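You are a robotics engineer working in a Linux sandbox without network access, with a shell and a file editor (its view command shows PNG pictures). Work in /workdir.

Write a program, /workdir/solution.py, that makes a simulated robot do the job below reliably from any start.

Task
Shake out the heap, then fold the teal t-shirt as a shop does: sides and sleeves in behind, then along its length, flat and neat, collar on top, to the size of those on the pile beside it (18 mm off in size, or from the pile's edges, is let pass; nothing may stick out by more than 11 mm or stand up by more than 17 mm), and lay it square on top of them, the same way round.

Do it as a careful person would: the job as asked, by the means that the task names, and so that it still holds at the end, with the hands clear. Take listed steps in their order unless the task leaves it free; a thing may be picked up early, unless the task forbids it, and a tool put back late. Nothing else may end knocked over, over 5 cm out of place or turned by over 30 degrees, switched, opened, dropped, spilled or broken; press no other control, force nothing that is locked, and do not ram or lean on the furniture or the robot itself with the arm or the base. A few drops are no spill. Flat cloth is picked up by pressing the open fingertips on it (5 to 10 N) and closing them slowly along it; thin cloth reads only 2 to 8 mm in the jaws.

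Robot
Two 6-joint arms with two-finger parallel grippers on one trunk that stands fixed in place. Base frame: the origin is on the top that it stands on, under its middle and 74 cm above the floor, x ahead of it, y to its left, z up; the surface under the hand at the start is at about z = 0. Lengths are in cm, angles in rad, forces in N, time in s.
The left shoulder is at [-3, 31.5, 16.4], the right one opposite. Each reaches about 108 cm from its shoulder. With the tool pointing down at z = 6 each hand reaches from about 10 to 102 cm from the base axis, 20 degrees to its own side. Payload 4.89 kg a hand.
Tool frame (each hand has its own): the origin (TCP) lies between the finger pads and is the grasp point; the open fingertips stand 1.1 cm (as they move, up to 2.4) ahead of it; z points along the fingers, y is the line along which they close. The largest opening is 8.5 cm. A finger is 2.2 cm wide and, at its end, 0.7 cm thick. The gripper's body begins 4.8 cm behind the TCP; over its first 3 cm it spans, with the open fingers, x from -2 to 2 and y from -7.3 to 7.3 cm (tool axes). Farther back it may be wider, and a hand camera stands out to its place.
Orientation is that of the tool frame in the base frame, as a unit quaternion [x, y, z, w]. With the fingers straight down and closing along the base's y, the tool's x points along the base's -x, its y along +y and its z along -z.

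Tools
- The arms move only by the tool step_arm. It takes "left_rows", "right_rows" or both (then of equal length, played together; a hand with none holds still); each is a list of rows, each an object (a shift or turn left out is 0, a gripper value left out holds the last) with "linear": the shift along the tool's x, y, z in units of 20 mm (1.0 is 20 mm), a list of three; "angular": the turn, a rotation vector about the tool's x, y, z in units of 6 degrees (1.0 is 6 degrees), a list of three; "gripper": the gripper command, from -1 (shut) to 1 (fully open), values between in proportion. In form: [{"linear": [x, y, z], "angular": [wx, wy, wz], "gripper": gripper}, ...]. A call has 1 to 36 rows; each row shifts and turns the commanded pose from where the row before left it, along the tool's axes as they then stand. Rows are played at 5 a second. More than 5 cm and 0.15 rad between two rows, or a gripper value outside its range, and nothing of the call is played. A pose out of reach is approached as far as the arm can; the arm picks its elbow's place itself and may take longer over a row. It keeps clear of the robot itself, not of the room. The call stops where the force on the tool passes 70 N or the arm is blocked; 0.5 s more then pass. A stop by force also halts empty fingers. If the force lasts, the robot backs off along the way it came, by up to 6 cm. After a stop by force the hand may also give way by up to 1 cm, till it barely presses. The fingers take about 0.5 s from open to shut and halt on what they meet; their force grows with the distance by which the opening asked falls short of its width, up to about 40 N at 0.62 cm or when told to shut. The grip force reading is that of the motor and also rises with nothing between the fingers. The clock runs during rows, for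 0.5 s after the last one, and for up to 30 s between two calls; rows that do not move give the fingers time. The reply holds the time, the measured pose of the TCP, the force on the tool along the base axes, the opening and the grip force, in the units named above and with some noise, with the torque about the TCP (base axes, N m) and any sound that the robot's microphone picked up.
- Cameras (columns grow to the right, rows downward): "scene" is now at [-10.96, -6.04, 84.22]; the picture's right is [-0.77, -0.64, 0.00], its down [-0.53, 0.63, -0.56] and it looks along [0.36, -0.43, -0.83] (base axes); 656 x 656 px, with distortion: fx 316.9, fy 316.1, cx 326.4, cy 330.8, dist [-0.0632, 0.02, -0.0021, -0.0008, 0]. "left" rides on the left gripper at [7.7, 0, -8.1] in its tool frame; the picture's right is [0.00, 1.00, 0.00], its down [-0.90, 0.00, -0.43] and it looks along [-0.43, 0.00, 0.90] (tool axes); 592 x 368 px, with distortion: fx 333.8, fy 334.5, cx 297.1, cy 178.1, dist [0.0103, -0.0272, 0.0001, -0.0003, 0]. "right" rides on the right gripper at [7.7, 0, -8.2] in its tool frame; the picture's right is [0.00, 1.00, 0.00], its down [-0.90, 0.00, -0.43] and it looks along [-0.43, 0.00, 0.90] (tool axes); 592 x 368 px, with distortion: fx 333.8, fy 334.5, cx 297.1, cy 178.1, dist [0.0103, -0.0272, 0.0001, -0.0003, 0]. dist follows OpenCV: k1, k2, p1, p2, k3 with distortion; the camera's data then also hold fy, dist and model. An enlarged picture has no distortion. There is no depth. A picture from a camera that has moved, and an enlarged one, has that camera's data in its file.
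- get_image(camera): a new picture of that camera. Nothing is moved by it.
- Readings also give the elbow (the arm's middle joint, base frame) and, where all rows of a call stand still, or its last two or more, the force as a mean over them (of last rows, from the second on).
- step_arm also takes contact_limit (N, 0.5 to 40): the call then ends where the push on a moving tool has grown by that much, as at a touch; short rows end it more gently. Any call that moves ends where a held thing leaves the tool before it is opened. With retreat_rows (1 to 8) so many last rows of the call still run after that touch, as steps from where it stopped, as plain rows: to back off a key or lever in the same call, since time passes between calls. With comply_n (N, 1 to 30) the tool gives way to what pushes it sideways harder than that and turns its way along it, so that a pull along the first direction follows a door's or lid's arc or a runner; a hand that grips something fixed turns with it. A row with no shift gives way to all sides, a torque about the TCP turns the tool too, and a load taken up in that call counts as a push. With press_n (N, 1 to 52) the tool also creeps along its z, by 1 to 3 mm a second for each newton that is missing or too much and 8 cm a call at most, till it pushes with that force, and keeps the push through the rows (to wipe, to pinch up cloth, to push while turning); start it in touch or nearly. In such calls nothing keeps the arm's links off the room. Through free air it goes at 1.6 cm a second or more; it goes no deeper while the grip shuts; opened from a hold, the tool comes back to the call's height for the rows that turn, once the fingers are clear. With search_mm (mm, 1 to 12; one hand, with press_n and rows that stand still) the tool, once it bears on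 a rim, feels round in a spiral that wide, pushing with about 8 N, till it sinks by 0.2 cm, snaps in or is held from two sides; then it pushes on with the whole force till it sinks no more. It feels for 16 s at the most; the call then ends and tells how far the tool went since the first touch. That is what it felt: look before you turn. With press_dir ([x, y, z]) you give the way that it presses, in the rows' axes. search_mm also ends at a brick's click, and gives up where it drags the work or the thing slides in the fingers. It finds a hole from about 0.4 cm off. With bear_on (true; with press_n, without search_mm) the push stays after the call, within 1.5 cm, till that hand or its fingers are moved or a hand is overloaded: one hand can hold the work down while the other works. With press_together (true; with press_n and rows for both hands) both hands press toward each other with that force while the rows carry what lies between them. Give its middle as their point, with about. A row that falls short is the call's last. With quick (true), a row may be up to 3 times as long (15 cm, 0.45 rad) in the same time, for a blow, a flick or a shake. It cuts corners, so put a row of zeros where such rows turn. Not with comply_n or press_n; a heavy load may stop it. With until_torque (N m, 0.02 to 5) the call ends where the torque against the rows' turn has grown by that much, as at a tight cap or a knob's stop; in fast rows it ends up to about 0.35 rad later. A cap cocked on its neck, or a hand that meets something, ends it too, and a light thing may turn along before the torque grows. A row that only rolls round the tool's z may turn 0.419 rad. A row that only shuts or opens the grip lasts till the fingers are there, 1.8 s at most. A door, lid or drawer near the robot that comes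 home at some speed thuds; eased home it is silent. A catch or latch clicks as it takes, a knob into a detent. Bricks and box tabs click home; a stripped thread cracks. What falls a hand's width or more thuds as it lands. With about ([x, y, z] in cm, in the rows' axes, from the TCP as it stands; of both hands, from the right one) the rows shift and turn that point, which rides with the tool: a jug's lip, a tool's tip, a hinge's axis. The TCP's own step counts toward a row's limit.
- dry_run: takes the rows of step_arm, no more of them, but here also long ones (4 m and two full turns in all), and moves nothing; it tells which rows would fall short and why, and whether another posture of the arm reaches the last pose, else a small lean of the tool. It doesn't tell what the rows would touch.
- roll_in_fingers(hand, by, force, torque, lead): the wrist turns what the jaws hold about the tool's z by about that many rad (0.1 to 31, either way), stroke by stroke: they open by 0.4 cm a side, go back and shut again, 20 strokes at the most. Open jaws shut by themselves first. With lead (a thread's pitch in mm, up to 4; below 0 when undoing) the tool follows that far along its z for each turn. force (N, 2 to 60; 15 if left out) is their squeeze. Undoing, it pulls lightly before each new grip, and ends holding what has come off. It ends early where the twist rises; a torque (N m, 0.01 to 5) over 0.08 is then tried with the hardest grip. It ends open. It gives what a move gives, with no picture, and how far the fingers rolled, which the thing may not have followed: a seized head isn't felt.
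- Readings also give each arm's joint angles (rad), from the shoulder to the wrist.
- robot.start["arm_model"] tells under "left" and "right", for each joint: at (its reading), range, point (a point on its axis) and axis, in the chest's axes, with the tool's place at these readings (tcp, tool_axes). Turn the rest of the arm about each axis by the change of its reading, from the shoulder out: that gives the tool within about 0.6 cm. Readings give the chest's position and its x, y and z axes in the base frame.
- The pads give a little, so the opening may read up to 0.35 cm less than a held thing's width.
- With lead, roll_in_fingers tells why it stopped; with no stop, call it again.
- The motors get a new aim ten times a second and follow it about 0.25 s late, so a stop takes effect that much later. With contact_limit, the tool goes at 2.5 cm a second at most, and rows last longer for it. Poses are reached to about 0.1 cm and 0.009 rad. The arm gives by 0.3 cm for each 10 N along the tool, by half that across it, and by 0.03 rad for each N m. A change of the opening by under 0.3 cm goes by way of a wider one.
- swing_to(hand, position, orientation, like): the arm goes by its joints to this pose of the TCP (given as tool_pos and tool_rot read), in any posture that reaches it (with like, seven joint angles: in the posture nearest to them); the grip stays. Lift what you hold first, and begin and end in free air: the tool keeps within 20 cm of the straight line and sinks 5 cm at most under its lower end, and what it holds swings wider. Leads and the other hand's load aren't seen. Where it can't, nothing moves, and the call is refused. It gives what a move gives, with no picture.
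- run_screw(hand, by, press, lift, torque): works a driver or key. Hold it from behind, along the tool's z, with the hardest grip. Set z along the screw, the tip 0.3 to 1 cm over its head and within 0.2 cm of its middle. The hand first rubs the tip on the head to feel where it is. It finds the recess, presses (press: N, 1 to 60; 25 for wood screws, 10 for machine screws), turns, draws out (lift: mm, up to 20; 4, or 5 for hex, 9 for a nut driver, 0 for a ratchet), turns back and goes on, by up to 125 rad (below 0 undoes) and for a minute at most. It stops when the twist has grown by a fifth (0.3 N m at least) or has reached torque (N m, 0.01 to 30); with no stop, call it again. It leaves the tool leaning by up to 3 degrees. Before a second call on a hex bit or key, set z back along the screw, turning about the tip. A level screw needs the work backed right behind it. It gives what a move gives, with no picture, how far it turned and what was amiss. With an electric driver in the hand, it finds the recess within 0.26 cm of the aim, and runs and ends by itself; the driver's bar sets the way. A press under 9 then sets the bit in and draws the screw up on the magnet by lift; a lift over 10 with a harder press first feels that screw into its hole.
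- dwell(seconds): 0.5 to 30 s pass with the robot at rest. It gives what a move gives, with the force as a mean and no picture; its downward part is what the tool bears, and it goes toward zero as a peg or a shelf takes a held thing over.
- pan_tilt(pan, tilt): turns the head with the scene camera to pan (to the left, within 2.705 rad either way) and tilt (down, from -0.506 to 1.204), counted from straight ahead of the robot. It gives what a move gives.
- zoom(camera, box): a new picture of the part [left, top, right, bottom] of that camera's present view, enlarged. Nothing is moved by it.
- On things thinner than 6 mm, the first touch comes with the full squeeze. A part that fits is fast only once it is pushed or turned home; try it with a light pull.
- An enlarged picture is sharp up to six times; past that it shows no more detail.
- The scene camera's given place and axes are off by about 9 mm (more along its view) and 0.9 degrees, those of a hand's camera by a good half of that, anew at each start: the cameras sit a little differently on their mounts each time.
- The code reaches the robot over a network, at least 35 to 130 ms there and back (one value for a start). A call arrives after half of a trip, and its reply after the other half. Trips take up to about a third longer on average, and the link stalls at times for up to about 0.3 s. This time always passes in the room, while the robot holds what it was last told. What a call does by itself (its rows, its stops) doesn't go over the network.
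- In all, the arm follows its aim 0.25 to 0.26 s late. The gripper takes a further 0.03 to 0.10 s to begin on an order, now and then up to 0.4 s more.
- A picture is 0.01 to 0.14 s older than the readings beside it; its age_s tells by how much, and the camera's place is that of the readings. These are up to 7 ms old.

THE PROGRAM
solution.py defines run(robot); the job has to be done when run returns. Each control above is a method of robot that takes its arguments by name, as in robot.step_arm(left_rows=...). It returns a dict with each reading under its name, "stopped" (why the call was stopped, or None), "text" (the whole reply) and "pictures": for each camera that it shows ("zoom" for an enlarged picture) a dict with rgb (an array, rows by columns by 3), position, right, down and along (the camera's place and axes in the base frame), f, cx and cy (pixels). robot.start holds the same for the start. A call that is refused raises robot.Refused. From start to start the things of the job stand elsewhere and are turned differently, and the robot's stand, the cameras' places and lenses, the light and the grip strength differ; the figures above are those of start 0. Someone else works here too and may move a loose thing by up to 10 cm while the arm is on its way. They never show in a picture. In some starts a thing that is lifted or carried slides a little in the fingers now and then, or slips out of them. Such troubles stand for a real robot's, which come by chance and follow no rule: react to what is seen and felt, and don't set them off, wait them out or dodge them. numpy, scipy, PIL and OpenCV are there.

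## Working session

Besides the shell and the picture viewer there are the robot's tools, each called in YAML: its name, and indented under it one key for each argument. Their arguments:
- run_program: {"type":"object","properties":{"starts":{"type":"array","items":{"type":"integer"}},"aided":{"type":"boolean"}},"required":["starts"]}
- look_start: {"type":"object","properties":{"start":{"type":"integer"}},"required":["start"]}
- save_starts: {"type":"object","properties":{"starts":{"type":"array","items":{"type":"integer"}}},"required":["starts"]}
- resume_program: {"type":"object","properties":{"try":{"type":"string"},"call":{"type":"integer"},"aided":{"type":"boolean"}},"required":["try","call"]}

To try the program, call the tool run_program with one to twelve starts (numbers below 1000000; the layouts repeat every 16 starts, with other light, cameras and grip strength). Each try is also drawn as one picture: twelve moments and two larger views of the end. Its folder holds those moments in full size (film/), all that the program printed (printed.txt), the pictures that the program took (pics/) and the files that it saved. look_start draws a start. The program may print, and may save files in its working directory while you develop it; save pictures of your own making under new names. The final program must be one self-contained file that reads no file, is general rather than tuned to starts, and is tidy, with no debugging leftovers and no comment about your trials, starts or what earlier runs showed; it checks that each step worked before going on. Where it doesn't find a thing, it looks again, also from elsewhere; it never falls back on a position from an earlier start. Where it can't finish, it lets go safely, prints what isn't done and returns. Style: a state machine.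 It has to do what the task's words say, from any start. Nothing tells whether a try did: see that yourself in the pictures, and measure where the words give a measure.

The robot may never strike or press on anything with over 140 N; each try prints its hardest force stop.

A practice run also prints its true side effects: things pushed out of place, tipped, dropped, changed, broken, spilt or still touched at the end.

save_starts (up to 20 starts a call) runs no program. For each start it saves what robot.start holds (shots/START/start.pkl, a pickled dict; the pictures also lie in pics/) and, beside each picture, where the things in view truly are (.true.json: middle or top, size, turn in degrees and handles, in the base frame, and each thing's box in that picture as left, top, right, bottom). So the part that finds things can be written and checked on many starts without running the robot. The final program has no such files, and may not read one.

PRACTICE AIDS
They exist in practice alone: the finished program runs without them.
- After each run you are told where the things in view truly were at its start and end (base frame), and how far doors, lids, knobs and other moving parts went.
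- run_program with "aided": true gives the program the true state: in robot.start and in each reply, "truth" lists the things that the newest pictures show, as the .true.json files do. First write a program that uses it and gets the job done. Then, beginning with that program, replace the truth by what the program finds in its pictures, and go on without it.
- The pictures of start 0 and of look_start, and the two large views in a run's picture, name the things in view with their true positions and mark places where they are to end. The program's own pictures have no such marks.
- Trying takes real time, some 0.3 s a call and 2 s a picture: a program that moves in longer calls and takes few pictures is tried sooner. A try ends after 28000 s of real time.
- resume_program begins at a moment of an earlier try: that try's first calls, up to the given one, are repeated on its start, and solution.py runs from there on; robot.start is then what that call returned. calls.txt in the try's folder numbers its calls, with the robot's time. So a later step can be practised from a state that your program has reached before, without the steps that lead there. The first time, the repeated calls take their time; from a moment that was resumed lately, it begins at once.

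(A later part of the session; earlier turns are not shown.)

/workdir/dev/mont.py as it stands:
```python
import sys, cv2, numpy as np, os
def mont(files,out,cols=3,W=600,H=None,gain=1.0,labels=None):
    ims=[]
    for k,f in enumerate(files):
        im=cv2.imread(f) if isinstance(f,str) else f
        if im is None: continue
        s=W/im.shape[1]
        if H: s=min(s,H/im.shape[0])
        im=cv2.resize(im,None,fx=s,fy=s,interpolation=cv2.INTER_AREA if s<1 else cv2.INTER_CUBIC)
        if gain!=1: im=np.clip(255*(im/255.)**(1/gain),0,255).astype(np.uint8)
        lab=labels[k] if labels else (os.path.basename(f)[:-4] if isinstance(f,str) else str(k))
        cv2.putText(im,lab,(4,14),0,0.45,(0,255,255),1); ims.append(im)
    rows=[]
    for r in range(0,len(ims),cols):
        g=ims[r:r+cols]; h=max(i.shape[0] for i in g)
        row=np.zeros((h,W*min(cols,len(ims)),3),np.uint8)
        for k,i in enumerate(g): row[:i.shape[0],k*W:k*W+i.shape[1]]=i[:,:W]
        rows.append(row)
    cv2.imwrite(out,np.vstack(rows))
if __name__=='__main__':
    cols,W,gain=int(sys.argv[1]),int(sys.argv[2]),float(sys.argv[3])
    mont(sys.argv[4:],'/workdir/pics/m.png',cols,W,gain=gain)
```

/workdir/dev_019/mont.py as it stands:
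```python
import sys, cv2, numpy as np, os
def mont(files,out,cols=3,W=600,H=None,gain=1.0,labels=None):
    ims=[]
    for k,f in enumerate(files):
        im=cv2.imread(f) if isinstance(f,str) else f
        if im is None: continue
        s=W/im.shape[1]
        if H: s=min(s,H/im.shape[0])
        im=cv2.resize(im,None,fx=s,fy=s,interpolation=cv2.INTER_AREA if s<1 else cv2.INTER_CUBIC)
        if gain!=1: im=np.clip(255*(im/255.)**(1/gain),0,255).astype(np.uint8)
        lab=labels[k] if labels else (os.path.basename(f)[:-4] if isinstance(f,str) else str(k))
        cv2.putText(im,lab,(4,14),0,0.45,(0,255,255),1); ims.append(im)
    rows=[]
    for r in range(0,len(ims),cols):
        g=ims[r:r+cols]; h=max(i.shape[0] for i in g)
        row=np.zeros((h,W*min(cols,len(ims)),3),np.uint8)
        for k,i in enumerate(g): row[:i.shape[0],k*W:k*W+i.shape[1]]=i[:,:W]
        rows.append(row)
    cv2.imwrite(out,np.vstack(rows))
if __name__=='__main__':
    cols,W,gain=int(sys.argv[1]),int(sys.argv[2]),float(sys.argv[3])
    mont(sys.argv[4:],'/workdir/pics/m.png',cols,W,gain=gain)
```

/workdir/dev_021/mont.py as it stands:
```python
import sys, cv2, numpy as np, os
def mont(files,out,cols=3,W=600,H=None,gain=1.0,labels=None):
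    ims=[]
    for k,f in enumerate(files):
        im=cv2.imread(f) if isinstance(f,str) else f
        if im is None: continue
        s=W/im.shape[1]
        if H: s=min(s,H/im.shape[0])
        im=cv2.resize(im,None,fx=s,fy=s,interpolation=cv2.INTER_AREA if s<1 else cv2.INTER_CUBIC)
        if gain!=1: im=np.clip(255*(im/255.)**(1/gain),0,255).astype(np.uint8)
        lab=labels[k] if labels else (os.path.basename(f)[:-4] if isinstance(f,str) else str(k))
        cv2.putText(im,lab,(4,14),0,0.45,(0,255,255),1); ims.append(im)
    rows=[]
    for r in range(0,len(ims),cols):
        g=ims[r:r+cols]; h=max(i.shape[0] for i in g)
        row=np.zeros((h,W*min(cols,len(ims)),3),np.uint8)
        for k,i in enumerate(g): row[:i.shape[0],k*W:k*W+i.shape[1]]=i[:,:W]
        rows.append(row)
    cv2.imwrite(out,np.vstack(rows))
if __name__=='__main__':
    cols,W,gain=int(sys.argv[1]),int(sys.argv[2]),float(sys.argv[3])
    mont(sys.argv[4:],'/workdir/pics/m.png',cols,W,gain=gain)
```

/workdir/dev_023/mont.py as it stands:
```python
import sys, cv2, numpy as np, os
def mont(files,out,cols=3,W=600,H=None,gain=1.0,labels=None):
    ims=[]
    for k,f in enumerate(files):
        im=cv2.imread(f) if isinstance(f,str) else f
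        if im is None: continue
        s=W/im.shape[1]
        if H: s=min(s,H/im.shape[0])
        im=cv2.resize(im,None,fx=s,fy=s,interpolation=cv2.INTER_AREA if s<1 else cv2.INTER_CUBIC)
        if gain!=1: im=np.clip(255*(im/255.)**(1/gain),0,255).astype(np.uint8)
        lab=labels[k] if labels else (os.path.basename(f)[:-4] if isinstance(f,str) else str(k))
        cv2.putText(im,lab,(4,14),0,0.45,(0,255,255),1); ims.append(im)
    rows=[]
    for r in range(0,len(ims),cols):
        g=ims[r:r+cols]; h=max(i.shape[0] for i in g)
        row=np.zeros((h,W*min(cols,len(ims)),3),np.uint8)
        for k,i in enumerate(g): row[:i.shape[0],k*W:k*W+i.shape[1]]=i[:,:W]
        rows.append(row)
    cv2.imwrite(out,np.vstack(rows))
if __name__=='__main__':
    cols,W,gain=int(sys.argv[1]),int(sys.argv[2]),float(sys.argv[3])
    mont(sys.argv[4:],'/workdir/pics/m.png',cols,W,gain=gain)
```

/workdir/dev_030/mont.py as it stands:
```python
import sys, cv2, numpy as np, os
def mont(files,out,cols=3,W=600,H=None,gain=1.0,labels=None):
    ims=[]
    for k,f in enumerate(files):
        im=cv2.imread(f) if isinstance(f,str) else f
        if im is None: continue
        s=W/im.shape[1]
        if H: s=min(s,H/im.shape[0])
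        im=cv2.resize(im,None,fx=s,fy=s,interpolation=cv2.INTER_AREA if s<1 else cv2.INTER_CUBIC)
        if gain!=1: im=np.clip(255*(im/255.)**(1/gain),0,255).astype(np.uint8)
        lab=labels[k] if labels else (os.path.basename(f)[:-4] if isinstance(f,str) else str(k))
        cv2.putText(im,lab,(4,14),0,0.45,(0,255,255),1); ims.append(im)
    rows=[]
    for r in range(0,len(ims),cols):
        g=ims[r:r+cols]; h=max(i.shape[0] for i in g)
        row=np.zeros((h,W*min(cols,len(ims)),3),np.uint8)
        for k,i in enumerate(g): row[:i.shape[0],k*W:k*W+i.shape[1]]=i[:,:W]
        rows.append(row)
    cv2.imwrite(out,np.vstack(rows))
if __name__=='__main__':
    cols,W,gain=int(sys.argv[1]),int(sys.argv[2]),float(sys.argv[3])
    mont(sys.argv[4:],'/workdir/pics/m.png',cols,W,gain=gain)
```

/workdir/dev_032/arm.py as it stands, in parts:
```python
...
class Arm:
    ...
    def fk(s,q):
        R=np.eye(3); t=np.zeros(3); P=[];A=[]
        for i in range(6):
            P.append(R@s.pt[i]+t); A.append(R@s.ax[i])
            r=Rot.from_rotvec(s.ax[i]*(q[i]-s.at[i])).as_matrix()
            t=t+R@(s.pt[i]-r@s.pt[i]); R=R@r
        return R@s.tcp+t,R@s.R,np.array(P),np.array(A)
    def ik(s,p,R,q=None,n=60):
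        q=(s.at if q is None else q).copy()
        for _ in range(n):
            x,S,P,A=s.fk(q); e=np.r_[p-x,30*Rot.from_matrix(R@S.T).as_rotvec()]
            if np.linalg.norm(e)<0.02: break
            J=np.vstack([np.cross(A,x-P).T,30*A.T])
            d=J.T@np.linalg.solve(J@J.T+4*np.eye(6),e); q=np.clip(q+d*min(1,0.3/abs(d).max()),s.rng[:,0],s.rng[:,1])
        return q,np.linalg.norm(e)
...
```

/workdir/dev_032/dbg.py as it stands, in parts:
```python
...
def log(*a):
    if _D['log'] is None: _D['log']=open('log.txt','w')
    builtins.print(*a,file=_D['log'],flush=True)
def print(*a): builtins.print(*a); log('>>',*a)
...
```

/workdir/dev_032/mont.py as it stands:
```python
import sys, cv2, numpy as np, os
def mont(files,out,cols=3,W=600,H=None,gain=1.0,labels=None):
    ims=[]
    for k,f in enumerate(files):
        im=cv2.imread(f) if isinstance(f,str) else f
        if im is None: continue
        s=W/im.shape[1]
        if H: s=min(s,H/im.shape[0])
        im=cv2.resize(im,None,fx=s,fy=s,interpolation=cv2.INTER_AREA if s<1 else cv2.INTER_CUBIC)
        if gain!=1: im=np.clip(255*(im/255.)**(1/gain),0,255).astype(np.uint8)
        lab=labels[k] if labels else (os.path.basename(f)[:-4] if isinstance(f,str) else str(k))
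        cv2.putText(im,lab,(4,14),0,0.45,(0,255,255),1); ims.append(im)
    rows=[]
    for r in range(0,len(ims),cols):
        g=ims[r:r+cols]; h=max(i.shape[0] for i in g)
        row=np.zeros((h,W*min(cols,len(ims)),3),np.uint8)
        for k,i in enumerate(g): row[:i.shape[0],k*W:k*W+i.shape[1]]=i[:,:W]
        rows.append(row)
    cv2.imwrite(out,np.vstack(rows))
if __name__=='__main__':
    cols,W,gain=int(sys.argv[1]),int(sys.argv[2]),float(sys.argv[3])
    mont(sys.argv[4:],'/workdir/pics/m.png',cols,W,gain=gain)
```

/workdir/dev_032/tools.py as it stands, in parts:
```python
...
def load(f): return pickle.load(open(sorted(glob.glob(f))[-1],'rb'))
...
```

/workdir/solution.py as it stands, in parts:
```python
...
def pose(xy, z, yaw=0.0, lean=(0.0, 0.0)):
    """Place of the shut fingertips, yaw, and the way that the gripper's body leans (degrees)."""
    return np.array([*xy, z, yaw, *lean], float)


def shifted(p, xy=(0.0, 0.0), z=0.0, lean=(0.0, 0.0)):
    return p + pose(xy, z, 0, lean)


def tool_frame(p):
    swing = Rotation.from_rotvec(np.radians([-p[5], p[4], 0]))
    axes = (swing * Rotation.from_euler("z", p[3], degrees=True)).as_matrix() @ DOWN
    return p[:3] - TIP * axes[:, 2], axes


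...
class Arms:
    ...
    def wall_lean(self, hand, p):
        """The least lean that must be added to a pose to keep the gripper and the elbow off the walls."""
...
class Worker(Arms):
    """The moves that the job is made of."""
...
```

```bash
cd /workdir; for s in 196 199 202 203; do echo "== $s"; grep -B3 '>>   setback' runs/037_start$s/log.txt | grep -v '^   pic\|T measure\|^--' | cut -c1-250; done
```

```text
== 196
  - aim right [0.8 1. ] 0.18
#39 pinch<take_one t 48.2 r400 | 34.7 -23.3 0.5 F -1.5 -0.8 4.0 o4.05 g0
#40 pinch<take_one t 50.1 r420 | 33.9 -21.7 0.5 F 0.7 -2.3 8.5 o0.02 g28
>>   setback: the right hand holds nothing
>>   on the pile: 19.4 x 23.7 at (26.7, -0.6) heading 1, bulge 0.4; 0.9 from the edges, stands up by 0.8
>>   setback: forced redo
>>   folded shirt: 18.1 x 22.9 at (53.5, 1.0) heading -1, bulge 0.5
>>   setback: the folded shirt is not of the pile's size
== 199
#56 spread<run t 72.7 r577 | 35.9 18.3 56.9 F 0.1 -3.2 0.0 o0.12 g38 | 36.0 -15.3 57.0 F 0.0 2.7 -0.6 o0.2 g38
    ! stopped in row 16 (right hand): the force on the tool changed by as much as was asked; the commanded pose now lies on the row's line, as far along as the tool got
#57 shake<spread t 75.5 r596 | 36.1 18.0 57.2 F 1.0 -1.4 0.1 o0.09 g39 | 36.1 -14.7 56.8 F 0.1 1.9 -0.5 o0.2 g38
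>>   setback: the left hand holds nothing
#58 let_go<recover t 77.4 r622 | 36.5 -13.7 18.5 F -0.6 0.6 -0.7 o0.2 g39
    ! stops so far: 1, the hardest at 70 N
    ! stopped in row 7 (left hand): the force on the tool passed its limit at 70 N (the readings are from after the stop); the commanded pose is now the measured one
>>   setback: stopped in row 7 (left hand): the force on the tool passed its limit at 70 N (the readings are from after the stop); the commanded pose is now the measured one
>>   on the pile: 21.7 x 24.6 at (25.5, -3.3) heading 3, bulge 1.0; 2.0 from the edges, stands up by 0.6
>>   setback: the shirt does not lie square on the pile
>>   on the pile: 21.4 x 24.0 at (23.8, 2.3) heading -1, bulge 1.2; 1.4 from the edges, stands up by 0.8
>>   setback: the shirt has an edge that sticks out
== 202
#89 release<lay_across t 132.3 r1075 | 50.8 -19.9 9.1 F 0.4 0.1 -1.3 o3.01 g0 | 20.8 -20.4 9.2 F -0.2 -0.7 -0.5 o2.99 g0
#90 park<lay_across t 133.8 r1076 | 50.0 -12.1 23.0 F 0.7 0.1 0.6 o8.44 g0 | 24.1 -20.1 20.9 F -0.5 -0.7 -0.2 o8.53 g0
    ! right hand out of reach, approached as far as the arm can: row 2 (row 2: the arm would meet the other arm; short by 2.6 cm and 0.017 rad)
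>>   setback: a hand did not get where it was sent
>>   on the pile: 21.4 x 24.4 at (23.2, 2.8) heading -3, bulge 0.4; 0.8 from the edges, stands up by 1.8
>>   setback: forced redo
== 203
    ! the right forearm leant on something, up to 32 N
    ! stops so far: 1
    ! stopped in row 5 (right hand): the arm was blocked (forearm on something outside); the commanded pose is now the measured one
>>   setback: stopped in row 5 (right hand): the arm was blocked (forearm on something outside); the commanded pose is now the measured one
    ! hardest press of base, trunk or arm so far: 32 N
    ! stops so far: 2
    ! stopped in row 5 (right hand): the arm was blocked; the commanded pose is now the measured one
>>   setback: stopped in row 5 (right hand): the arm was blocked; the commanded pose is now the measured one
    ! the right forearm leant on something, up to 23 N
    ! hardest press of base, trunk or arm so far: 35 N
    ! stops so far: 3
>>   setback: a hand did not get where it was sent
>>   on the pile: 20.9 x 25.1 at (21.7, 0.5) heading 0, bulge 0.4; 1.0 from the edges, stands up by 1.4
>>   setback: forced redo
```

```bash
cd /workdir; grep -m2 '>>   \(table\|pile\)' runs/037_start203/log.txt; grep -n -m1 'leant' runs/037_start203/log.txt; n=$(grep -n -m1 'leant' runs/037_start203/log.txt | cut -d: -f1); sed -n "$((n-16)),$((n+26))p" runs/037_start203/log.txt | cut -c1-200
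```

```text
>>   table ends at x 62.6 and y -51.8
>>   pile: 21.1 x 24.1 at (1.9, -20.4) heading 14, bulge 0.3
105:    ! the right forearm leant on something, up to 32 N
   pic 018_spread_s #62
  - spread hem width 32.00 front False
#63 release<lay_ahead t 93.0 r719 | 54.7 17.6 1.2 F -0.4 -1.7 -0.7 o0.27 g20 | 55.2 -14.9 1.3 F 0.2 1.8 1.4 o0.28 g19
#64 release<lay_ahead t 95.2 r736 | 59.2 17.6 9.1 F 0.5 -1.2 0.6 o3.03 g0 | 59.0 -14.5 9.4 F 0.5 -0.5 0.2 o3.02 g0
#65 park<lay_ahead t 97.2 r740 | 45.9 19.9 41.9 F 0.0 0.2 -0.3 o8.49 g0 | 45.8 -19.9 42.1 F 0.1 0.1 0.4 o8.55 g0
>> 97 s: inspect
   pic 019_inspect_s #66
>>   misfit flat 0.78, folded once 0.26
#67 reachable<can_pinch t 97.2 r742 | 45.9 19.9 41.9 F 0.0 0.2 -0.3 o8.49 g0 | 45.8 -19.9 42.1 F 0.1 0.1 0.4 o8.55 g0
    ! every row is in reach
#68 locate<pinch t 99.2 r743 | 21.3 18.7 14.7 F 0.9 0.1 -0.8 o8.51 g0 | 53.5 16.5 14.2 F 0.1 0.0 -0.5 o8.55 g0
   pic 020_aim_l #69
  - aim left [0.  1.4] 0.08
   pic 021_aim_r #70
  - aim right [1.6 2. ] 0.09
#71 pinch<take_pair t 100.8 r748 | 20.9 18.9 4.7 F 0.4 0.7 -0.4 o3.67 g0 | 56.5 17.3 4.7 F -1.2 -0.2 0.1 o3.61 g0
    ! the right forearm leant on something, up to 32 N
    ! stops so far: 1
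    ! stopped in row 5 (right hand): the arm was blocked (forearm on something outside); the commanded pose is now the measured one
>>   setback: stopped in row 5 (right hand): the arm was blocked (forearm on something outside); the commanded pose is now the measured one
>> 101 s: recover
#72 let_go<recover t 102.6 r749 | 20.8 19.1 10.7 F 0.2 -0.2 0.5 o4.03 g0 | 56.5 17.0 10.7 F -0.4 -1.4 -0.3 o3.99 g0
    ! the right forearm leant on something, up to 6 N
    ! stops so far: 1
#73 park<let_go t 104.2 r750 | 45.8 19.9 42.2 F -0.9 -1.4 0.5 o8.53 g0
    ! the right forearm leant on something, up to 32 N
    ! hardest press of base, trunk or arm so far: 31 N
    ! stops so far: 1
#74 park<let_go t 105.0 r750 | 56.5 17.1 16.8 F 0.0 0.0 -0.5 o3.99 g0
    ! right hand out of reach, approached as far as the arm can: row 1 (row 1: the arm would meet the other arm; short by 1.2 cm and 0.0 rad)
    ! the right forearm leant on something, up to 33 N
    ! hardest press of base, trunk or arm so far: 32 N
    ! stops so far: 1
#75 park<let_go t 106.3 r753 | 46.0 19.9 42.0 F 0.7 -0.2 0.8 o8.53 g0 | 46.0 -19.7 41.8 F -0.1 0.2 0.6 o8.53 g0
    ! the right forearm leant on something, up to 7 N
    ! hardest press of base, trunk or arm so far: 32 N
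    ! stops so far: 1
>> 106 s: inspect
   pic 022_inspect_s #76
>>   misfit flat 0.77, folded once 0.27
#77 reachable<can_pinch t 106.3 r755 | 46.0 19.9 42.0 F 0.7 -0.2 0.8 o8.53 g0 | 46.0 -19.7 41.8 F -0.1 0.2 0.6 o8.53 g0
    ! every row is in reach
#78 locate<pinch t 108.8 r756 | 21.1 18.3 14.1 F 0.1 0.0 -0.5 o8.53 g0 | 54.0 16.3 14.3 F 0.0 0.2 -0.1 o8.53 g0
```

```bash
cd /workdir; cat > dev/t20.py <<'E'
import re,sys,glob,numpy as np
np.set_printoptions(precision=2,suppress=True,linewidth=200)
def box(l):
    m=re.search(r'([\d.]+) x ([\d.]+) at \(([-\d.]+), ([-\d.]+)\) heading ([-\d]+), bulge ([\d.]+)',l); return np.array(list(map(float,m.groups())))
R=[]
for d in sorted(sum((glob.glob('runs/%s_*'%r) for r in sys.argv[1:]),[])):
    L=[l for l in open(d+'/log.txt') if l.startswith('>>')]
    for i,l in enumerate(L):
        if 'folded shirt:' in l:
            B=L[:i][::-1]; f=lambda S,k:next((x for x in S if k in x),None)
            pile,strip,piece=box(f(B,'  pile:')),box(f(B,'strip:')),box(l)
            nxt=next((k for k in range(i+1,len(L)) if 'folded shirt:' in L[k]),len(L)); t=f(L[i:nxt],'on the pile:')
            top=box(t) if t else [np.nan]*6
            off=float(re.search(r'fold ([-\d.]+)',f(B,'first fold')).group(1))
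            print(d[5:].replace('start','').ljust(8),'pile %.1f x %.1f'%tuple(pile[:2]),'strip %.1f x %.1f b%.1f'%(*strip[:2],strip[5]),'piece %.1f x %.1f b%.1f'%(*piece[:2],piece[5]),'top %.1f x %.1f b%.1f'%(*top[:2],top[5]),'dW %4.1f %4.1f'%(piece[0]-pile[0],top[0]-pile[0]),'dL %4.1f %4.1f'%(piece[1]-pile[1],top[1]-pile[1]), re.search(r'; (.*)',t).group(1).replace('from the edges, stands up by','') if t else '')
            R.append((pile[0],pile[1],strip[0],strip[1],piece[0]-pile[0],top[0]-pile[0],piece[1]-pile[1],top[1]-pile[1]))
R=np.array(R); print(np.nanmean(R,0),np.nanstd(R,0)); R=R[~np.isnan(R).any(1)]; print(np.corrcoef(R.T)[4:])
E
python3 dev/t20.py 031 032 037
```

```text
031_171  pile 21.2 x 24.1 strip 19.7 x 48.9 b0.4 piece 20.6 x 24.0 b0.5 top 21.2 x 25.2 b0.3 dW -0.6  0.0 dL -0.1  1.1 2.0 from the edges
031_76   pile 22.3 x 25.3 strip 21.4 x 50.4 b0.1 piece 23.0 x 25.8 b0.5 top nan x nan bnan dW  0.7  nan dL  0.5  nan 
031_76   pile 22.3 x 25.2 strip 21.4 x 50.4 b0.1 piece 23.0 x 25.9 b0.5 top 24.0 x 25.5 b0.6 dW  0.7  1.7 dL  0.7  0.3 1.9 from the edges
031_77   pile 21.3 x 23.9 strip 20.0 x 48.8 b0.2 piece 20.7 x 23.6 b0.5 top 21.2 x 24.2 b0.2 dW -0.6 -0.1 dL -0.3  0.3 0.7 from the edges
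031_78   pile 21.6 x 24.1 strip 20.8 x 47.5 b0.4 piece 21.9 x 23.8 b0.2 top nan x nan bnan dW  0.3  nan dL -0.3  nan 
031_78   pile 21.6 x 24.2 strip 20.8 x 47.5 b0.4 piece 21.9 x 23.7 b0.2 top 22.1 x 24.5 b0.2 dW  0.3  0.5 dL -0.5  0.3 1.1 from the edges
031_79   pile 21.1 x 23.8 strip 20.0 x 48.5 b0.5 piece 21.2 x 23.7 b0.2 top 21.4 x 25.3 b0.5 dW  0.1  0.3 dL -0.1  1.5 2.3 from the edges
031_80   pile 21.4 x 24.2 strip 20.5 x 49.0 b0.4 piece 22.4 x 24.4 b0.5 top nan x nan bnan dW  1.0  nan dL  0.2  nan 
031_80   pile 21.4 x 24.2 strip 20.5 x 49.0 b0.4 piece 22.4 x 24.4 b0.4 top 23.2 x 24.4 b0.3 dW  1.0  1.8 dL  0.2  0.2 1.7 from the edges
031_81   pile 21.9 x 24.5 strip 21.8 x 49.7 b0.3 piece 23.4 x 25.0 b0.3 top nan x nan bnan dW  1.5  nan dL  0.5  nan 
031_81   pile 21.9 x 24.5 strip 21.8 x 49.7 b0.3 piece 23.4 x 25.0 b0.3 top 23.5 x 24.7 b0.3 dW  1.5  1.6 dL  0.5  0.2 2.1 from the edges
031_82   pile 21.1 x 23.7 strip 20.3 x 48.5 b0.3 piece 19.8 x 23.6 b0.8 top 20.6 x 24.3 b0.3 dW -1.3 -0.5 dL -0.1  0.6 0.7 from the edges
031_83   pile 20.9 x 23.7 strip 20.1 x 48.3 b0.2 piece 20.5 x 23.4 b0.2 top 20.6 x 24.8 b0.1 dW -0.4 -0.3 dL -0.3  1.1 2.0 from the edges
031_84   pile 21.2 x 24.0 strip 20.0 x 48.2 b0.2 piece 20.5 x 23.5 b0.2 top nan x nan bnan dW -0.7  nan dL -0.5  nan 
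031_84   pile 21.2 x 24.0 strip 20.0 x 48.2 b0.2 piece 20.5 x 23.6 b0.2 top 21.3 x 24.2 b0.2 dW -0.7  0.1 dL -0.4  0.2 1.1 from the edges
032_186  pile 21.1 x 23.9 strip 19.7 x 49.5 b0.3 piece 20.2 x 23.6 b1.2 top 20.8 x 23.7 b1.1 dW -0.9 -0.3 dL -0.3 -0.2 2.5  0.8
032_187  pile 20.7 x 23.4 strip 19.8 x 48.5 b0.9 piece 21.5 x 23.0 b0.6 top 21.7 x 24.1 b0.8 dW  0.8  1.0 dL -0.4  0.7 1.8  0.2
032_86   pile 21.2 x 23.9 strip 19.5 x 49.0 b0.5 piece 20.7 x 24.9 b1.0 top 20.9 x 24.5 b1.0 dW -0.5 -0.3 dL  1.0  0.6 1.5  0.6
032_87   pile 21.5 x 24.1 strip 19.7 x 48.7 b0.5 piece 21.0 x 24.2 b0.6 top 21.6 x 24.8 b0.3 dW -0.5  0.1 dL  0.1  0.7 0.7  0.5
032_88   pile 21.1 x 24.0 strip 20.1 x 49.5 b0.2 piece 20.4 x 24.4 b0.4 top 21.2 x 24.5 b0.2 dW -0.7  0.1 dL  0.4  0.5 1.8  0.9
032_89   pile 21.4 x 24.1 strip 19.2 x 47.9 b0.7 piece 20.9 x 23.6 b0.7 top 22.3 x 24.9 b0.2 dW -0.5  0.9 dL -0.5  0.8 1.7  0.9
032_92   pile 21.1 x 23.8 strip 19.2 x 48.6 b0.3 piece 19.9 x 23.9 b0.5 top 20.4 x 24.3 b0.3 dW -1.2 -0.7 dL  0.1  0.5 0.4  0.9
032_93   pile 21.7 x 24.3 strip 20.1 x 49.2 b0.2 piece 21.1 x 24.7 b0.4 top 21.5 x 24.8 b0.3 dW -0.6 -0.2 dL  0.4  0.5 0.6  1.1
032_94   pile 21.4 x 24.0 strip 19.8 x 49.6 b0.2 piece 20.2 x 23.3 b0.4 top 20.9 x 24.1 b0.2 dW -1.2 -0.5 dL -0.7  0.1 0.8  1.4
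032_97   pile 21.8 x 24.5 strip 20.1 x 48.4 b0.3 piece 21.2 x 25.4 b0.6 top 21.9 x 24.8 b0.3 dW -0.6  0.1 dL  0.9  0.3 1.4  0.9
032_99   pile 21.0 x 23.8 strip 19.0 x 48.8 b0.5 piece 19.5 x 23.5 b0.2 top 20.0 x 23.7 b0.1 dW -1.5 -1.0 dL -0.3 -0.1 1.2  1.0
037_196  pile 20.7 x 23.3 strip 19.3 x 50.0 b0.1 piece 19.4 x 24.0 b0.2 top 19.4 x 23.7 b0.4 dW -1.3 -1.3 dL  0.7  0.4 0.9  0.8
037_196  pile 20.5 x 23.3 strip 19.1 x 49.6 b0.3 piece 18.1 x 22.9 b0.5 top nan x nan bnan dW -2.4  nan dL -0.4  nan 
037_196  pile 20.5 x 23.3 strip 19.5 x 50.4 b0.4 piece 19.1 x 24.3 b0.5 top 19.3 x 24.1 b0.2 dW -1.4 -1.2 dL  1.0  0.8 1.5  0.9
037_199  pile 21.5 x 24.0 strip 20.3 x 49.2 b0.3 piece 21.3 x 24.9 b1.0 top 21.7 x 24.6 b1.0 dW -0.2  0.2 dL  0.9  0.6 2.0  0.6
037_199  pile 21.1 x 24.1 strip 19.3 x 49.7 b0.3 piece 21.1 x 24.9 b1.4 top 21.4 x 24.0 b1.2 dW  0.0  0.3 dL  0.8 -0.1 1.4  0.8
037_202  pile 21.0 x 23.9 strip 19.4 x 48.2 b0.7 piece 20.5 x 23.3 b0.2 top 21.4 x 24.4 b0.4 dW -0.5  0.4 dL -0.6  0.5 0.8  1.8
037_202  pile 21.0 x 23.8 strip 19.5 x 48.2 b0.2 piece 20.9 x 22.6 b0.1 top 21.6 x 24.1 b0.2 dW -0.1  0.6 dL -1.2  0.3 1.0  0.9
037_203  pile 21.1 x 24.0 strip 19.4 x 49.0 b0.4 piece 20.4 x 22.8 b0.3 top 20.9 x 25.1 b0.4 dW -0.7 -0.2 dL -1.2  1.1 1.0  1.4
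037_203  pile 21.1 x 24.0 strip 19.5 x 48.3 b0.6 piece 20.3 x 24.8 b0.3 top 20.7 x 24.7 b0.3 dW -0.8 -0.4 dL  0.8  0.7 0.7  1.0
[21.28 24.03 20.02 48.94 -0.34  0.09  0.04  0.5 ] [0.42 0.43 0.73 0.76 0.87 0.76 0.6  0.38]
[[ 0.47  0.48  0.69 -0.02  1.    0.91  0.04 -0.02]
 [ 0.58  0.62  0.63 -0.1   0.91  1.   -0.08 -0.08]
 [ 0.19  0.17  0.2   0.51  0.04 -0.08  1.   -0.07]
 [-0.24 -0.24 -0.11 -0.23 -0.02 -0.08 -0.07  1.  ]]
```

```bash
cd /workdir; cat dev/arm.py; python3 - <<'E'
import pickle,numpy as np,sys,os
np.set_printoptions(precision=1,suppress=True,linewidth=200)
exec(open('/workdir/dev/arm.py').read(),G:={})
sys.path.insert(0,'/workdir'); os.chdir('/tmp')
import solution as S
p=pickle.load(open('/workdir/runs/037_start203/021_aim_r.pkl','rb')); r=p['read']
print(r['right_joint angles'],r['right_tool_pos'],r['right_elbow'])
A=G['Rr']; q=np.delete(np.array(r['right_joint angles']),2); x,R,P,Ax=A.fk(q); print(x); print(np.array(P)); print(np.array(Ax))
class Rb: start=dict(pickle.load(open('/workdir/shots/0/start.pkl','rb')),**r)
w=S.Worker(Rb); w.wall=62.6; print(w.at['right'])
for xy,z in (((53.5,16.5),14),((56.5,17.3),4.7),((56.5,17.3),0.5)):
    g=S.pose(xy,z,w.at['right'][3]); l=w.wall_lean('right',g); x,R=S.tool_frame(S.shifted(g,lean=l)); q,e=A.ik(x,R,q,25); P=np.array(A.fk(q)[2]); print(xy,z,l,e,P[2:].ravel())
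E
```

```text
exec(open('/workdir/dev/topview.py').read())
S0=pickle.load(open('/workdir/shots/0/start.pkl','rb'))
CH=np.array([0,0,16.4]); IDX=[0,1,3,4,5,6]
class Arm:
    def __init__(s,h,S=S0):
        m=S['arm_model'][h]; s.h=h
        s.at=np.array(m['at'])[IDX]; s.rng=np.array(m['range'])[IDX]; s.pt=np.array(m['point'])[IDX]+CH; s.ax=np.array(m['axis'])[IDX]
        s.ax/=np.linalg.norm(s.ax,axis=1)[:,None]
        s.tcp=np.array(m['tcp'])+CH; s.R=np.array(m['tool_axes']).T
    def fk(s,q):
        R=np.eye(3); t=np.zeros(3); P=[];A=[]
        for i in range(6):
            P.append(R@s.pt[i]+t); A.append(R@s.ax[i])
            r=Rot.from_rotvec(s.ax[i]*(q[i]-s.at[i])).as_matrix()
            t=t+R@(s.pt[i]-r@s.pt[i]); R=R@r
        return R@s.tcp+t,R@s.R,np.array(P),np.array(A)
    def ik(s,p,R,q=None,n=60):
        q=(s.at if q is None else q).copy()
        for _ in range(n):
            x,S,P,A=s.fk(q); e=np.r_[p-x,30*Rot.from_matrix(R@S.T).as_rotvec()]
            if np.linalg.norm(e)<0.02: break
            J=np.vstack([np.cross(A,x-P).T,30*A.T])
            d=J.T@np.linalg.solve(J@J.T+4*np.eye(6),e); q=np.clip(q+d*min(1,0.3/abs(d).max()),s.rng[:,0],s.rng[:,1])
        return q,np.linalg.norm(e)
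    def track(s,poses,q=None):
        q=(s.at if q is None else q).copy()
        for p,R in poses:
            x,S,_,_=s.fk(q); rv=Rot.from_matrix(S.T@R).as_rotvec()
            for u in np.linspace(0.1,1,10): q,e=s.ik(x+(np.array(p)-x)*u,S@Rot.from_rotvec(rv*u).as_matrix(),q)
        return q,e
    def rep(s,p,R,q=None):
        q,e=s.track([(p,R)],q); x,S,P,A=s.fk(q)
        print(s.h,np.array(p,float),'err %.1f'%e,'q',q,'elbow',P[2].round(0),'w1',P[3].round(0),'w2',P[4].round(0),'w3',P[5].round(0))
        return q
L,Rr=Arm('left'),Arm('right')
[0.714, 0.668, 0.0, 1.127, 1.782, 1.583, 0.59] [53.48, 16.54, 16.62] [25.51, -24.11, 49.7]
[53.53 16.51 16.72]
[[  6.   -42.    16.4 ]
 [ -3.03 -31.57  16.4 ]
 [ 25.44 -24.23  49.77]
 [ 54.33   0.79  41.05]
 [ 46.01  10.39  41.05]
 [ 53.55  16.76  30.93]]
[[ 0.    0.    1.  ]
 [-0.65  0.76  0.  ]
 [-0.65  0.76 -0.  ]
 [ 0.65 -0.76 -0.  ]
 [-0.76 -0.65  0.01]
 [-0.   -0.02 -1.  ]]
[53.47 16.5  14.22  7.11  0.16  1.04]
(53.5, 16.5) 14 [0. 0.] 0.013248430440731547 [ 25.32 -24.46  49.96  54.2    0.36  40.61  45.92   9.99  40.61  53.5   16.5   30.62]
(56.5, 17.3) 4.7 [0. 0.] 0.016614272340040856 [ 28.95 -22.05  46.1   56.9    1.12  31.3   48.79  10.9   31.3   56.48  17.28  21.31]
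(56.5, 17.3) 0.5 [0. 0.] 0.0016991097572656472 [ 29.95 -21.22  44.72  56.91   1.14  27.1   48.8   10.91  27.1   56.49  17.3   17.11]
```

```bash
cd /workdir; n=$(grep -n -m1 'leant' runs/037_start203/log.txt | cut -d: -f1); sed -n "$((n+27)),$((n+42))p" runs/037_start203/log.txt | cut -c1-160; grep -l 'leant\|was blocked' runs/0[23]*/log.txt; python3 dev/mont.py 3 520 1 runs/037_start203/019_inspect_s.jpg runs/037_start203/021_aim_r.jpg runs/037_start203/003_views_s.jpg
```

```text
    ! hardest press of base, trunk or arm so far: 32 N
    ! stops so far: 1
   pic 023_aim_l #79
  - aim left [0.  1.4] 0.08
   pic 024_aim_r #80
  - aim right [1.6 2. ] 0.08
#81 pinch<take_pair t 110.4 r761 | 20.9 19.1 3.7 F -0.1 0.3 -0.5 o3.55 g0 | 56.3 17.4 3.9 F 0.0 -0.6 1.0 o3.59 g0
    ! the right forearm leant on something, up to 27 N
    ! hardest press of base, trunk or arm so far: 32 N
    ! stops so far: 2
    ! stopped in row 5 (right hand): the arm was blocked; the commanded pose is now the measured one
>>   setback: stopped in row 5 (right hand): the arm was blocked; the commanded pose is now the measured one
>> 110 s: recover
#82 let_go<recover t 112.2 r762 | 20.9 19.1 9.8 F -0.2 0.4 -0.3 o3.96 g0 | 56.3 17.3 9.8 F -0.2 -0.5 0.7 o4.0 g0
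    ! the right forearm leant on something, up to 26 N
    ! hardest press of base, trunk or arm so far: 32 N
runs/020_start16/log.txt
runs/020_start21/log.txt
runs/020_start26/log.txt
runs/023_start57/log.txt
runs/031_start171/log.txt
runs/031_start80/log.txt
runs/031_start81/log.txt
runs/037_start203/log.txt
```

View /workdir/pics/m.png

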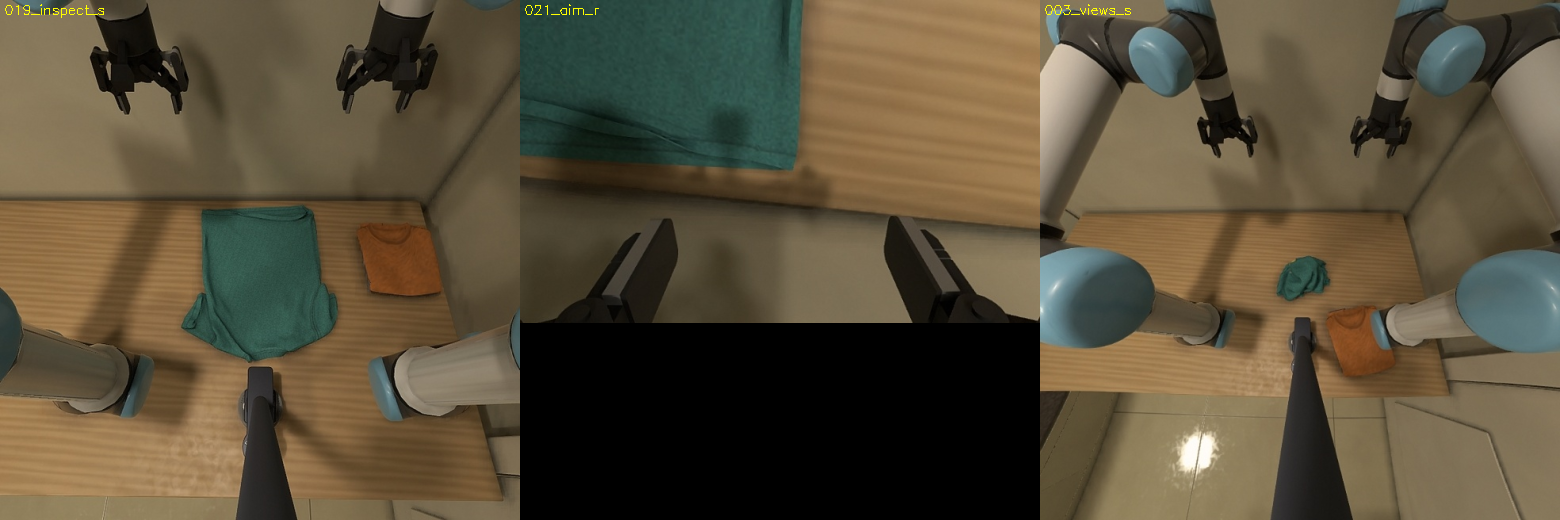

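```bash
cd /workdir; for d in 020_start16 020_start21 020_start26 023_start57 031_start171 031_start80 031_start81; do echo "$d $(grep -m1 'table ends' runs/$d/log.txt)"; grep -m1 -B2 'leant\|was blocked' runs/$d/log.txt | cut -c1-170; done; echo; grep -h -B1 'out of reach, appr' runs/03[127]*/log.txt | grep -v '^--' | sed 's/ t [0-9.]* r[0-9]*//; s/F [-0-9. ]* o[0-9.]* g[0-9]*//g; s/out of reach, approached as far as the arm can//' | cut -c1-150 | paste - - | head -30
```

```text
020_start16 >>   table ends at x 73.2 and y -92.8
    ! left hand out of reach, approached as far as the arm can: row 4 (row 4: the arm would meet the other arm; short by 1.6 cm and 0.0 rad)
    ! stops so far: 1
    ! stopped in row 4 (left hand): the arm was blocked (arm near the other arm); the commanded pose is now the measured one
020_start21 >>   table ends at x 67.6 and y -81.0
    ! right hand out of reach, approached as far as the arm can: row 7 (row 7: the arm would meet the other arm; short by 5.2 cm and 0.262 rad)
    ! stops so far: 1
    ! stopped in row 7 (left hand): the arm was blocked (arm near the other arm); the commanded pose is now the measured one
020_start26 >>   table ends at x 63.0 and y -51.2
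  - aim right [ 0.6 -0.2] 0.09
#109 pinch<take_pair t 163.7 r1224 | 17.3 14.4 0.1 F 0.6 -0.1 2.2 o3.59 g0 | 18.0 -16.4 0.7 F 0.4 -0.5 -0.1 o3.62 g0
    ! the right forearm leant on something, up to 26 N
023_start57 >>   table ends at x 73.5 and y -82.2
    ! right hand out of reach, approached as far as the arm can: row 6 (row 6: the arm would meet the robot's body; short by 0.3 cm and 0.0 rad)
    ! stops so far: 1
    ! stopped in row 7 (right hand): the arm was blocked (arm near the robot's body); the commanded pose is now the measured one
031_start171 >>   table ends at x 63.2 and y -52.2
>> 135 s: spread
#89 spread<run t 136.3 r2272 | 26.2 20.2 14.8 F 0.1 -0.3 0.8 o0.19 g36 | 24.8 -9.2 14.5 F 0.0 0.3 0.1 o0.19 g36
    ! the right forearm leant on something, up to 26 N
031_start80 >>   table ends at x 72.6 and y -90.0
#182 shake<shake_out t 274.7 r3429 | 50.0 29.8 30.0 F -1.0 0.1 0.2 o8.53 g0 | 38.1 26.2 59.8 F 0.6 -2.6 4.1 o0.47 g44
    ! right hand out of reach, approached as far as the arm can: row 13 (row 13: the arm would meet the other arm; short by 1.6 cm and 0.0 rad)
    ! the left forearm leant on something, up to 6 N
031_start81 >>   table ends at x 67.2 and y -85.2
#180 shake<shake_out t 273.4 r3271 | 50.0 30.1 30.0 F 0.1 -0.1 0.7 o8.51 g0 | 38.5 27.3 60.9 F 0.3 -0.6 4.4 o0.46 g41
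    ! right hand out of reach, approached as far as the arm can: row 13 (row 13: the arm would meet the other arm; short by 2.6 cm and 0.0 rad)
    ! the left forearm leant on something, up to 6 N

#112 pinch<fold_length | 11.8 11.0 2.0  | 9.6 -3.4 3.5 	    ! right hand : row 4 (row 4: the arm would meet the robot's body; short by 1.4 cm and 0.0 rad)
#124 pinch<fold_length | 12.2 11.0 2.1  | 9.9 -3.8 3.1 	    ! right hand : row 4 (row 4: the arm would meet the robot's body; short by 1.1 cm and 0.0 rad)
#136 pinch<fold_length | 11.8 11.1 3.6  | 9.6 -3.5 3.9 	    ! right hand : row 3 (row 3: the arm would meet the robot's body; short by 0.3 cm and 0.0 rad)
#148 pinch<fold_length | 11.9 11.0 2.0  | 9.7 -3.3 3.5 	    ! right hand : row 4 (row 4: the arm would meet the robot's body; short by 1.4 cm and 0.0 rad)
#160 pinch<fold_length | 11.9 11.0 3.6  | 9.5 -3.5 3.9 	    ! right hand : row 3 (row 3: the arm would meet the robot's body; short by 0.5 cm and 0.017 rad)
#172 pinch<fold_length | 11.9 11.1 3.4  | 9.6 -3.6 3.9 	    ! right hand : row 3 (row 3: the arm would meet the robot's body; short by 0.3 cm and 0.0 rad)
#184 pinch<fold_length | 11.9 11.1 3.5  | 9.4 -3.6 4.0 	    ! right hand : row 3 (row 3: the arm would meet the robot's body; short by 0.3 cm and 0.0 rad)
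#196 pinch<fold_length | 11.8 11.0 2.1  | 9.8 -3.5 3.4 	    ! right hand : row 4 (row 4: the arm would meet the robot's body; short by 1.3 cm and 0.0 rad)
#208 pinch<fold_length | 12.0 11.2 3.4  | 9.6 -3.4 3.9 	    ! right hand : row 3 (row 3: the arm would meet the robot's body; short by 0.5 cm and 0.017 rad)
#198 shake<shake_out | 50.1 30.1 30.2  | 37.5 25.9 59.8 	    ! right hand : row 14 (row 14: the arm would meet the other arm; short by 1.2 cm and 0.0 rad)
#199 let_go<recover | 37.5 25.9 59.8 	    ! right hand : row 1 (row 1: the arm would meet the other arm; short by 6.8 cm and 0.14 rad)
#201 park<let_go | 49.8 29.3 36.6 	    ! left hand : row 1 (row 1: the arm would meet the other arm; short by 5.7 cm and 0.0 rad)
#182 shake<shake_out | 50.0 29.8 30.0  | 38.1 26.2 59.8 	    ! right hand : row 13 (row 13: the arm would meet the other arm; short by 1.6 cm and 0.0 rad)
#183 let_go<recover | 38.1 26.1 59.7 	    ! right hand : row 1 (row 1: the arm would meet the other arm; short by 6.9 cm and 0.14 rad)
#184 let_go<recover | 50.0 29.8 34.8  | 37.9 26.4 65.6 	    ! left hand : row 5 (row 5: the arm would meet the other arm; short by 1.1 cm and 0.0 rad)
#185 park<let_go | 49.6 29.1 35.3 	    ! left hand : row 1 (row 1: the arm would meet the other arm; short by 5.5 cm and 0.0 rad)
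#180 shake<shake_out | 50.0 30.1 30.0  | 38.5 27.3 60.9 	    ! right hand : row 13 (row 13: the arm would meet the other arm; short by 2.6 cm and 0.0 rad)
#181 let_go<recover | 38.5 27.3 60.9 	    ! right hand : row 1 (row 1: the arm would meet the other arm; short by 7.3 cm and 0.14 rad)
#183 park<let_go | 50.0 29.8 36.3 	    ! left hand : row 1 (row 1: the arm would meet the other arm; short by 5.7 cm and 0.0 rad)
#217 pinch<take_one | 33.4 7.5 4.8 	    ! left hand : row 5 (row 5: the arm would meet the robot's body; short by 0.7 cm and 0.0 rad)
#218 shake<shake_out | 33.3 7.5 4.9  | 27.2 -2.5 29.9 	    ! left hand : row 1 (row 1: the arm would meet the other arm; short by 4.2 cm and 0.0 rad)
#220 park<let_go | 33.4 7.6 12.2 	    ! left hand : row 1 (row 1: the arm would meet the other arm; short by 5.5 cm and 0.0 rad)
#560 follow<push | 31.8 -41.6 -0.8 	    ! right hand : row 25 (row 25: the arm would meet the robot's body; short by 2.6 cm and 0.0 rad)
#568 follow<push | 30.9 -39.9 -0.8 	    ! right hand : row 4 (row 4: the arm would meet the robot's body; short by 1.0 cm and 0.0 rad)
#576 follow<push | 30.9 -39.9 -0.8 	    ! right hand : row 4 (row 4: the arm would meet the robot's body; short by 1.0 cm and 0.0 rad)
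#90 park<lay_across | 50.0 -12.1 23.0  | 24.1 -20.1 20.9 	    ! right hand : row 2 (row 2: the arm would meet the other arm; short by 2.6 cm and 0.017 rad)
#74 park<let_go | 56.5 17.1 16.8 	    ! right hand : row 1 (row 1: the arm would meet the other arm; short by 1.2 cm and 0.0 rad)
#84 park<let_go | 56.1 17.3 9.9 	    ! right hand : row 1 (row 1: the arm would meet the other arm; short by 0.6 cm and 0.0 rad)
#85 park<let_go | 46.0 20.2 42.1  | 56.0 17.3 16.6 	    ! right hand : row 1 (row 1: the arm would meet the other arm; short by 1.5 cm and 0.0 rad)
#87 park<let_go | 45.8 20.3 46.9 	    ! left hand : row 1 (row 1: the arm would meet the other arm; short by 5.1 cm and 0.0 rad)
```

```bash
cd /workdir; grep -n 'pic .*\(above\|overview\|inspect\|profile\)\|>> [0-9]* s: \(check_\|fold_\|stack\)' runs/037_start199/log.txt | sed 's/ #.*//' | awk '/fold_first/{f=1} f' | tr -s ' ' | cut -d: -f2- | tr '\n' ' ' | sed 's/>>/\n/g' | cut -c1-150
```

```text
 234 s: fold_first_side  pic 048_overview_s 
 249 s: check_first_side  pic 049_overview_s 
 249 s: fold_second_side  pic 052_overview_s 
 264 s: check_strip  pic 053_overview_s 
 264 s: fold_length 
 281 s: check_piece  pic 058_overview_s  pic 059_above_r  pic 060_above_r  pic 061_above_r  pic 062_above_r  pic 063_above_r  pic 064_above_r 
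 323 s: stack  pic 065_overview_s 
 339 s: check_stack  pic 071_above_r  pic 072_above_r  pic 073_inspect_s  pic 075_above_l  pic 077_above_r  pic 078_above_r  pic 079_inspect_s  pic 08
 640 s: fold_first_side  pic 123_overview_s 
 655 s: check_first_side  pic 124_overview_s 
 655 s: fold_second_side  pic 127_overview_s 
 670 s: check_strip  pic 128_overview_s 
 670 s: fold_length 
 686 s: check_piece  pic 133_overview_s  pic 134_above_r  pic 135_above_r  pic 136_above_r  pic 137_above_r  pic 138_above_r  pic 139_above_r  pic 140
 731 s: stack  pic 141_overview_s 
 748 s: check_stack  pic 147_above_r  pic 148_above_r  pic 149_inspect_s  pic 151_above_l  pic 152_above_l  pic 154_above_r  pic 155_above_r  pic 156_
```

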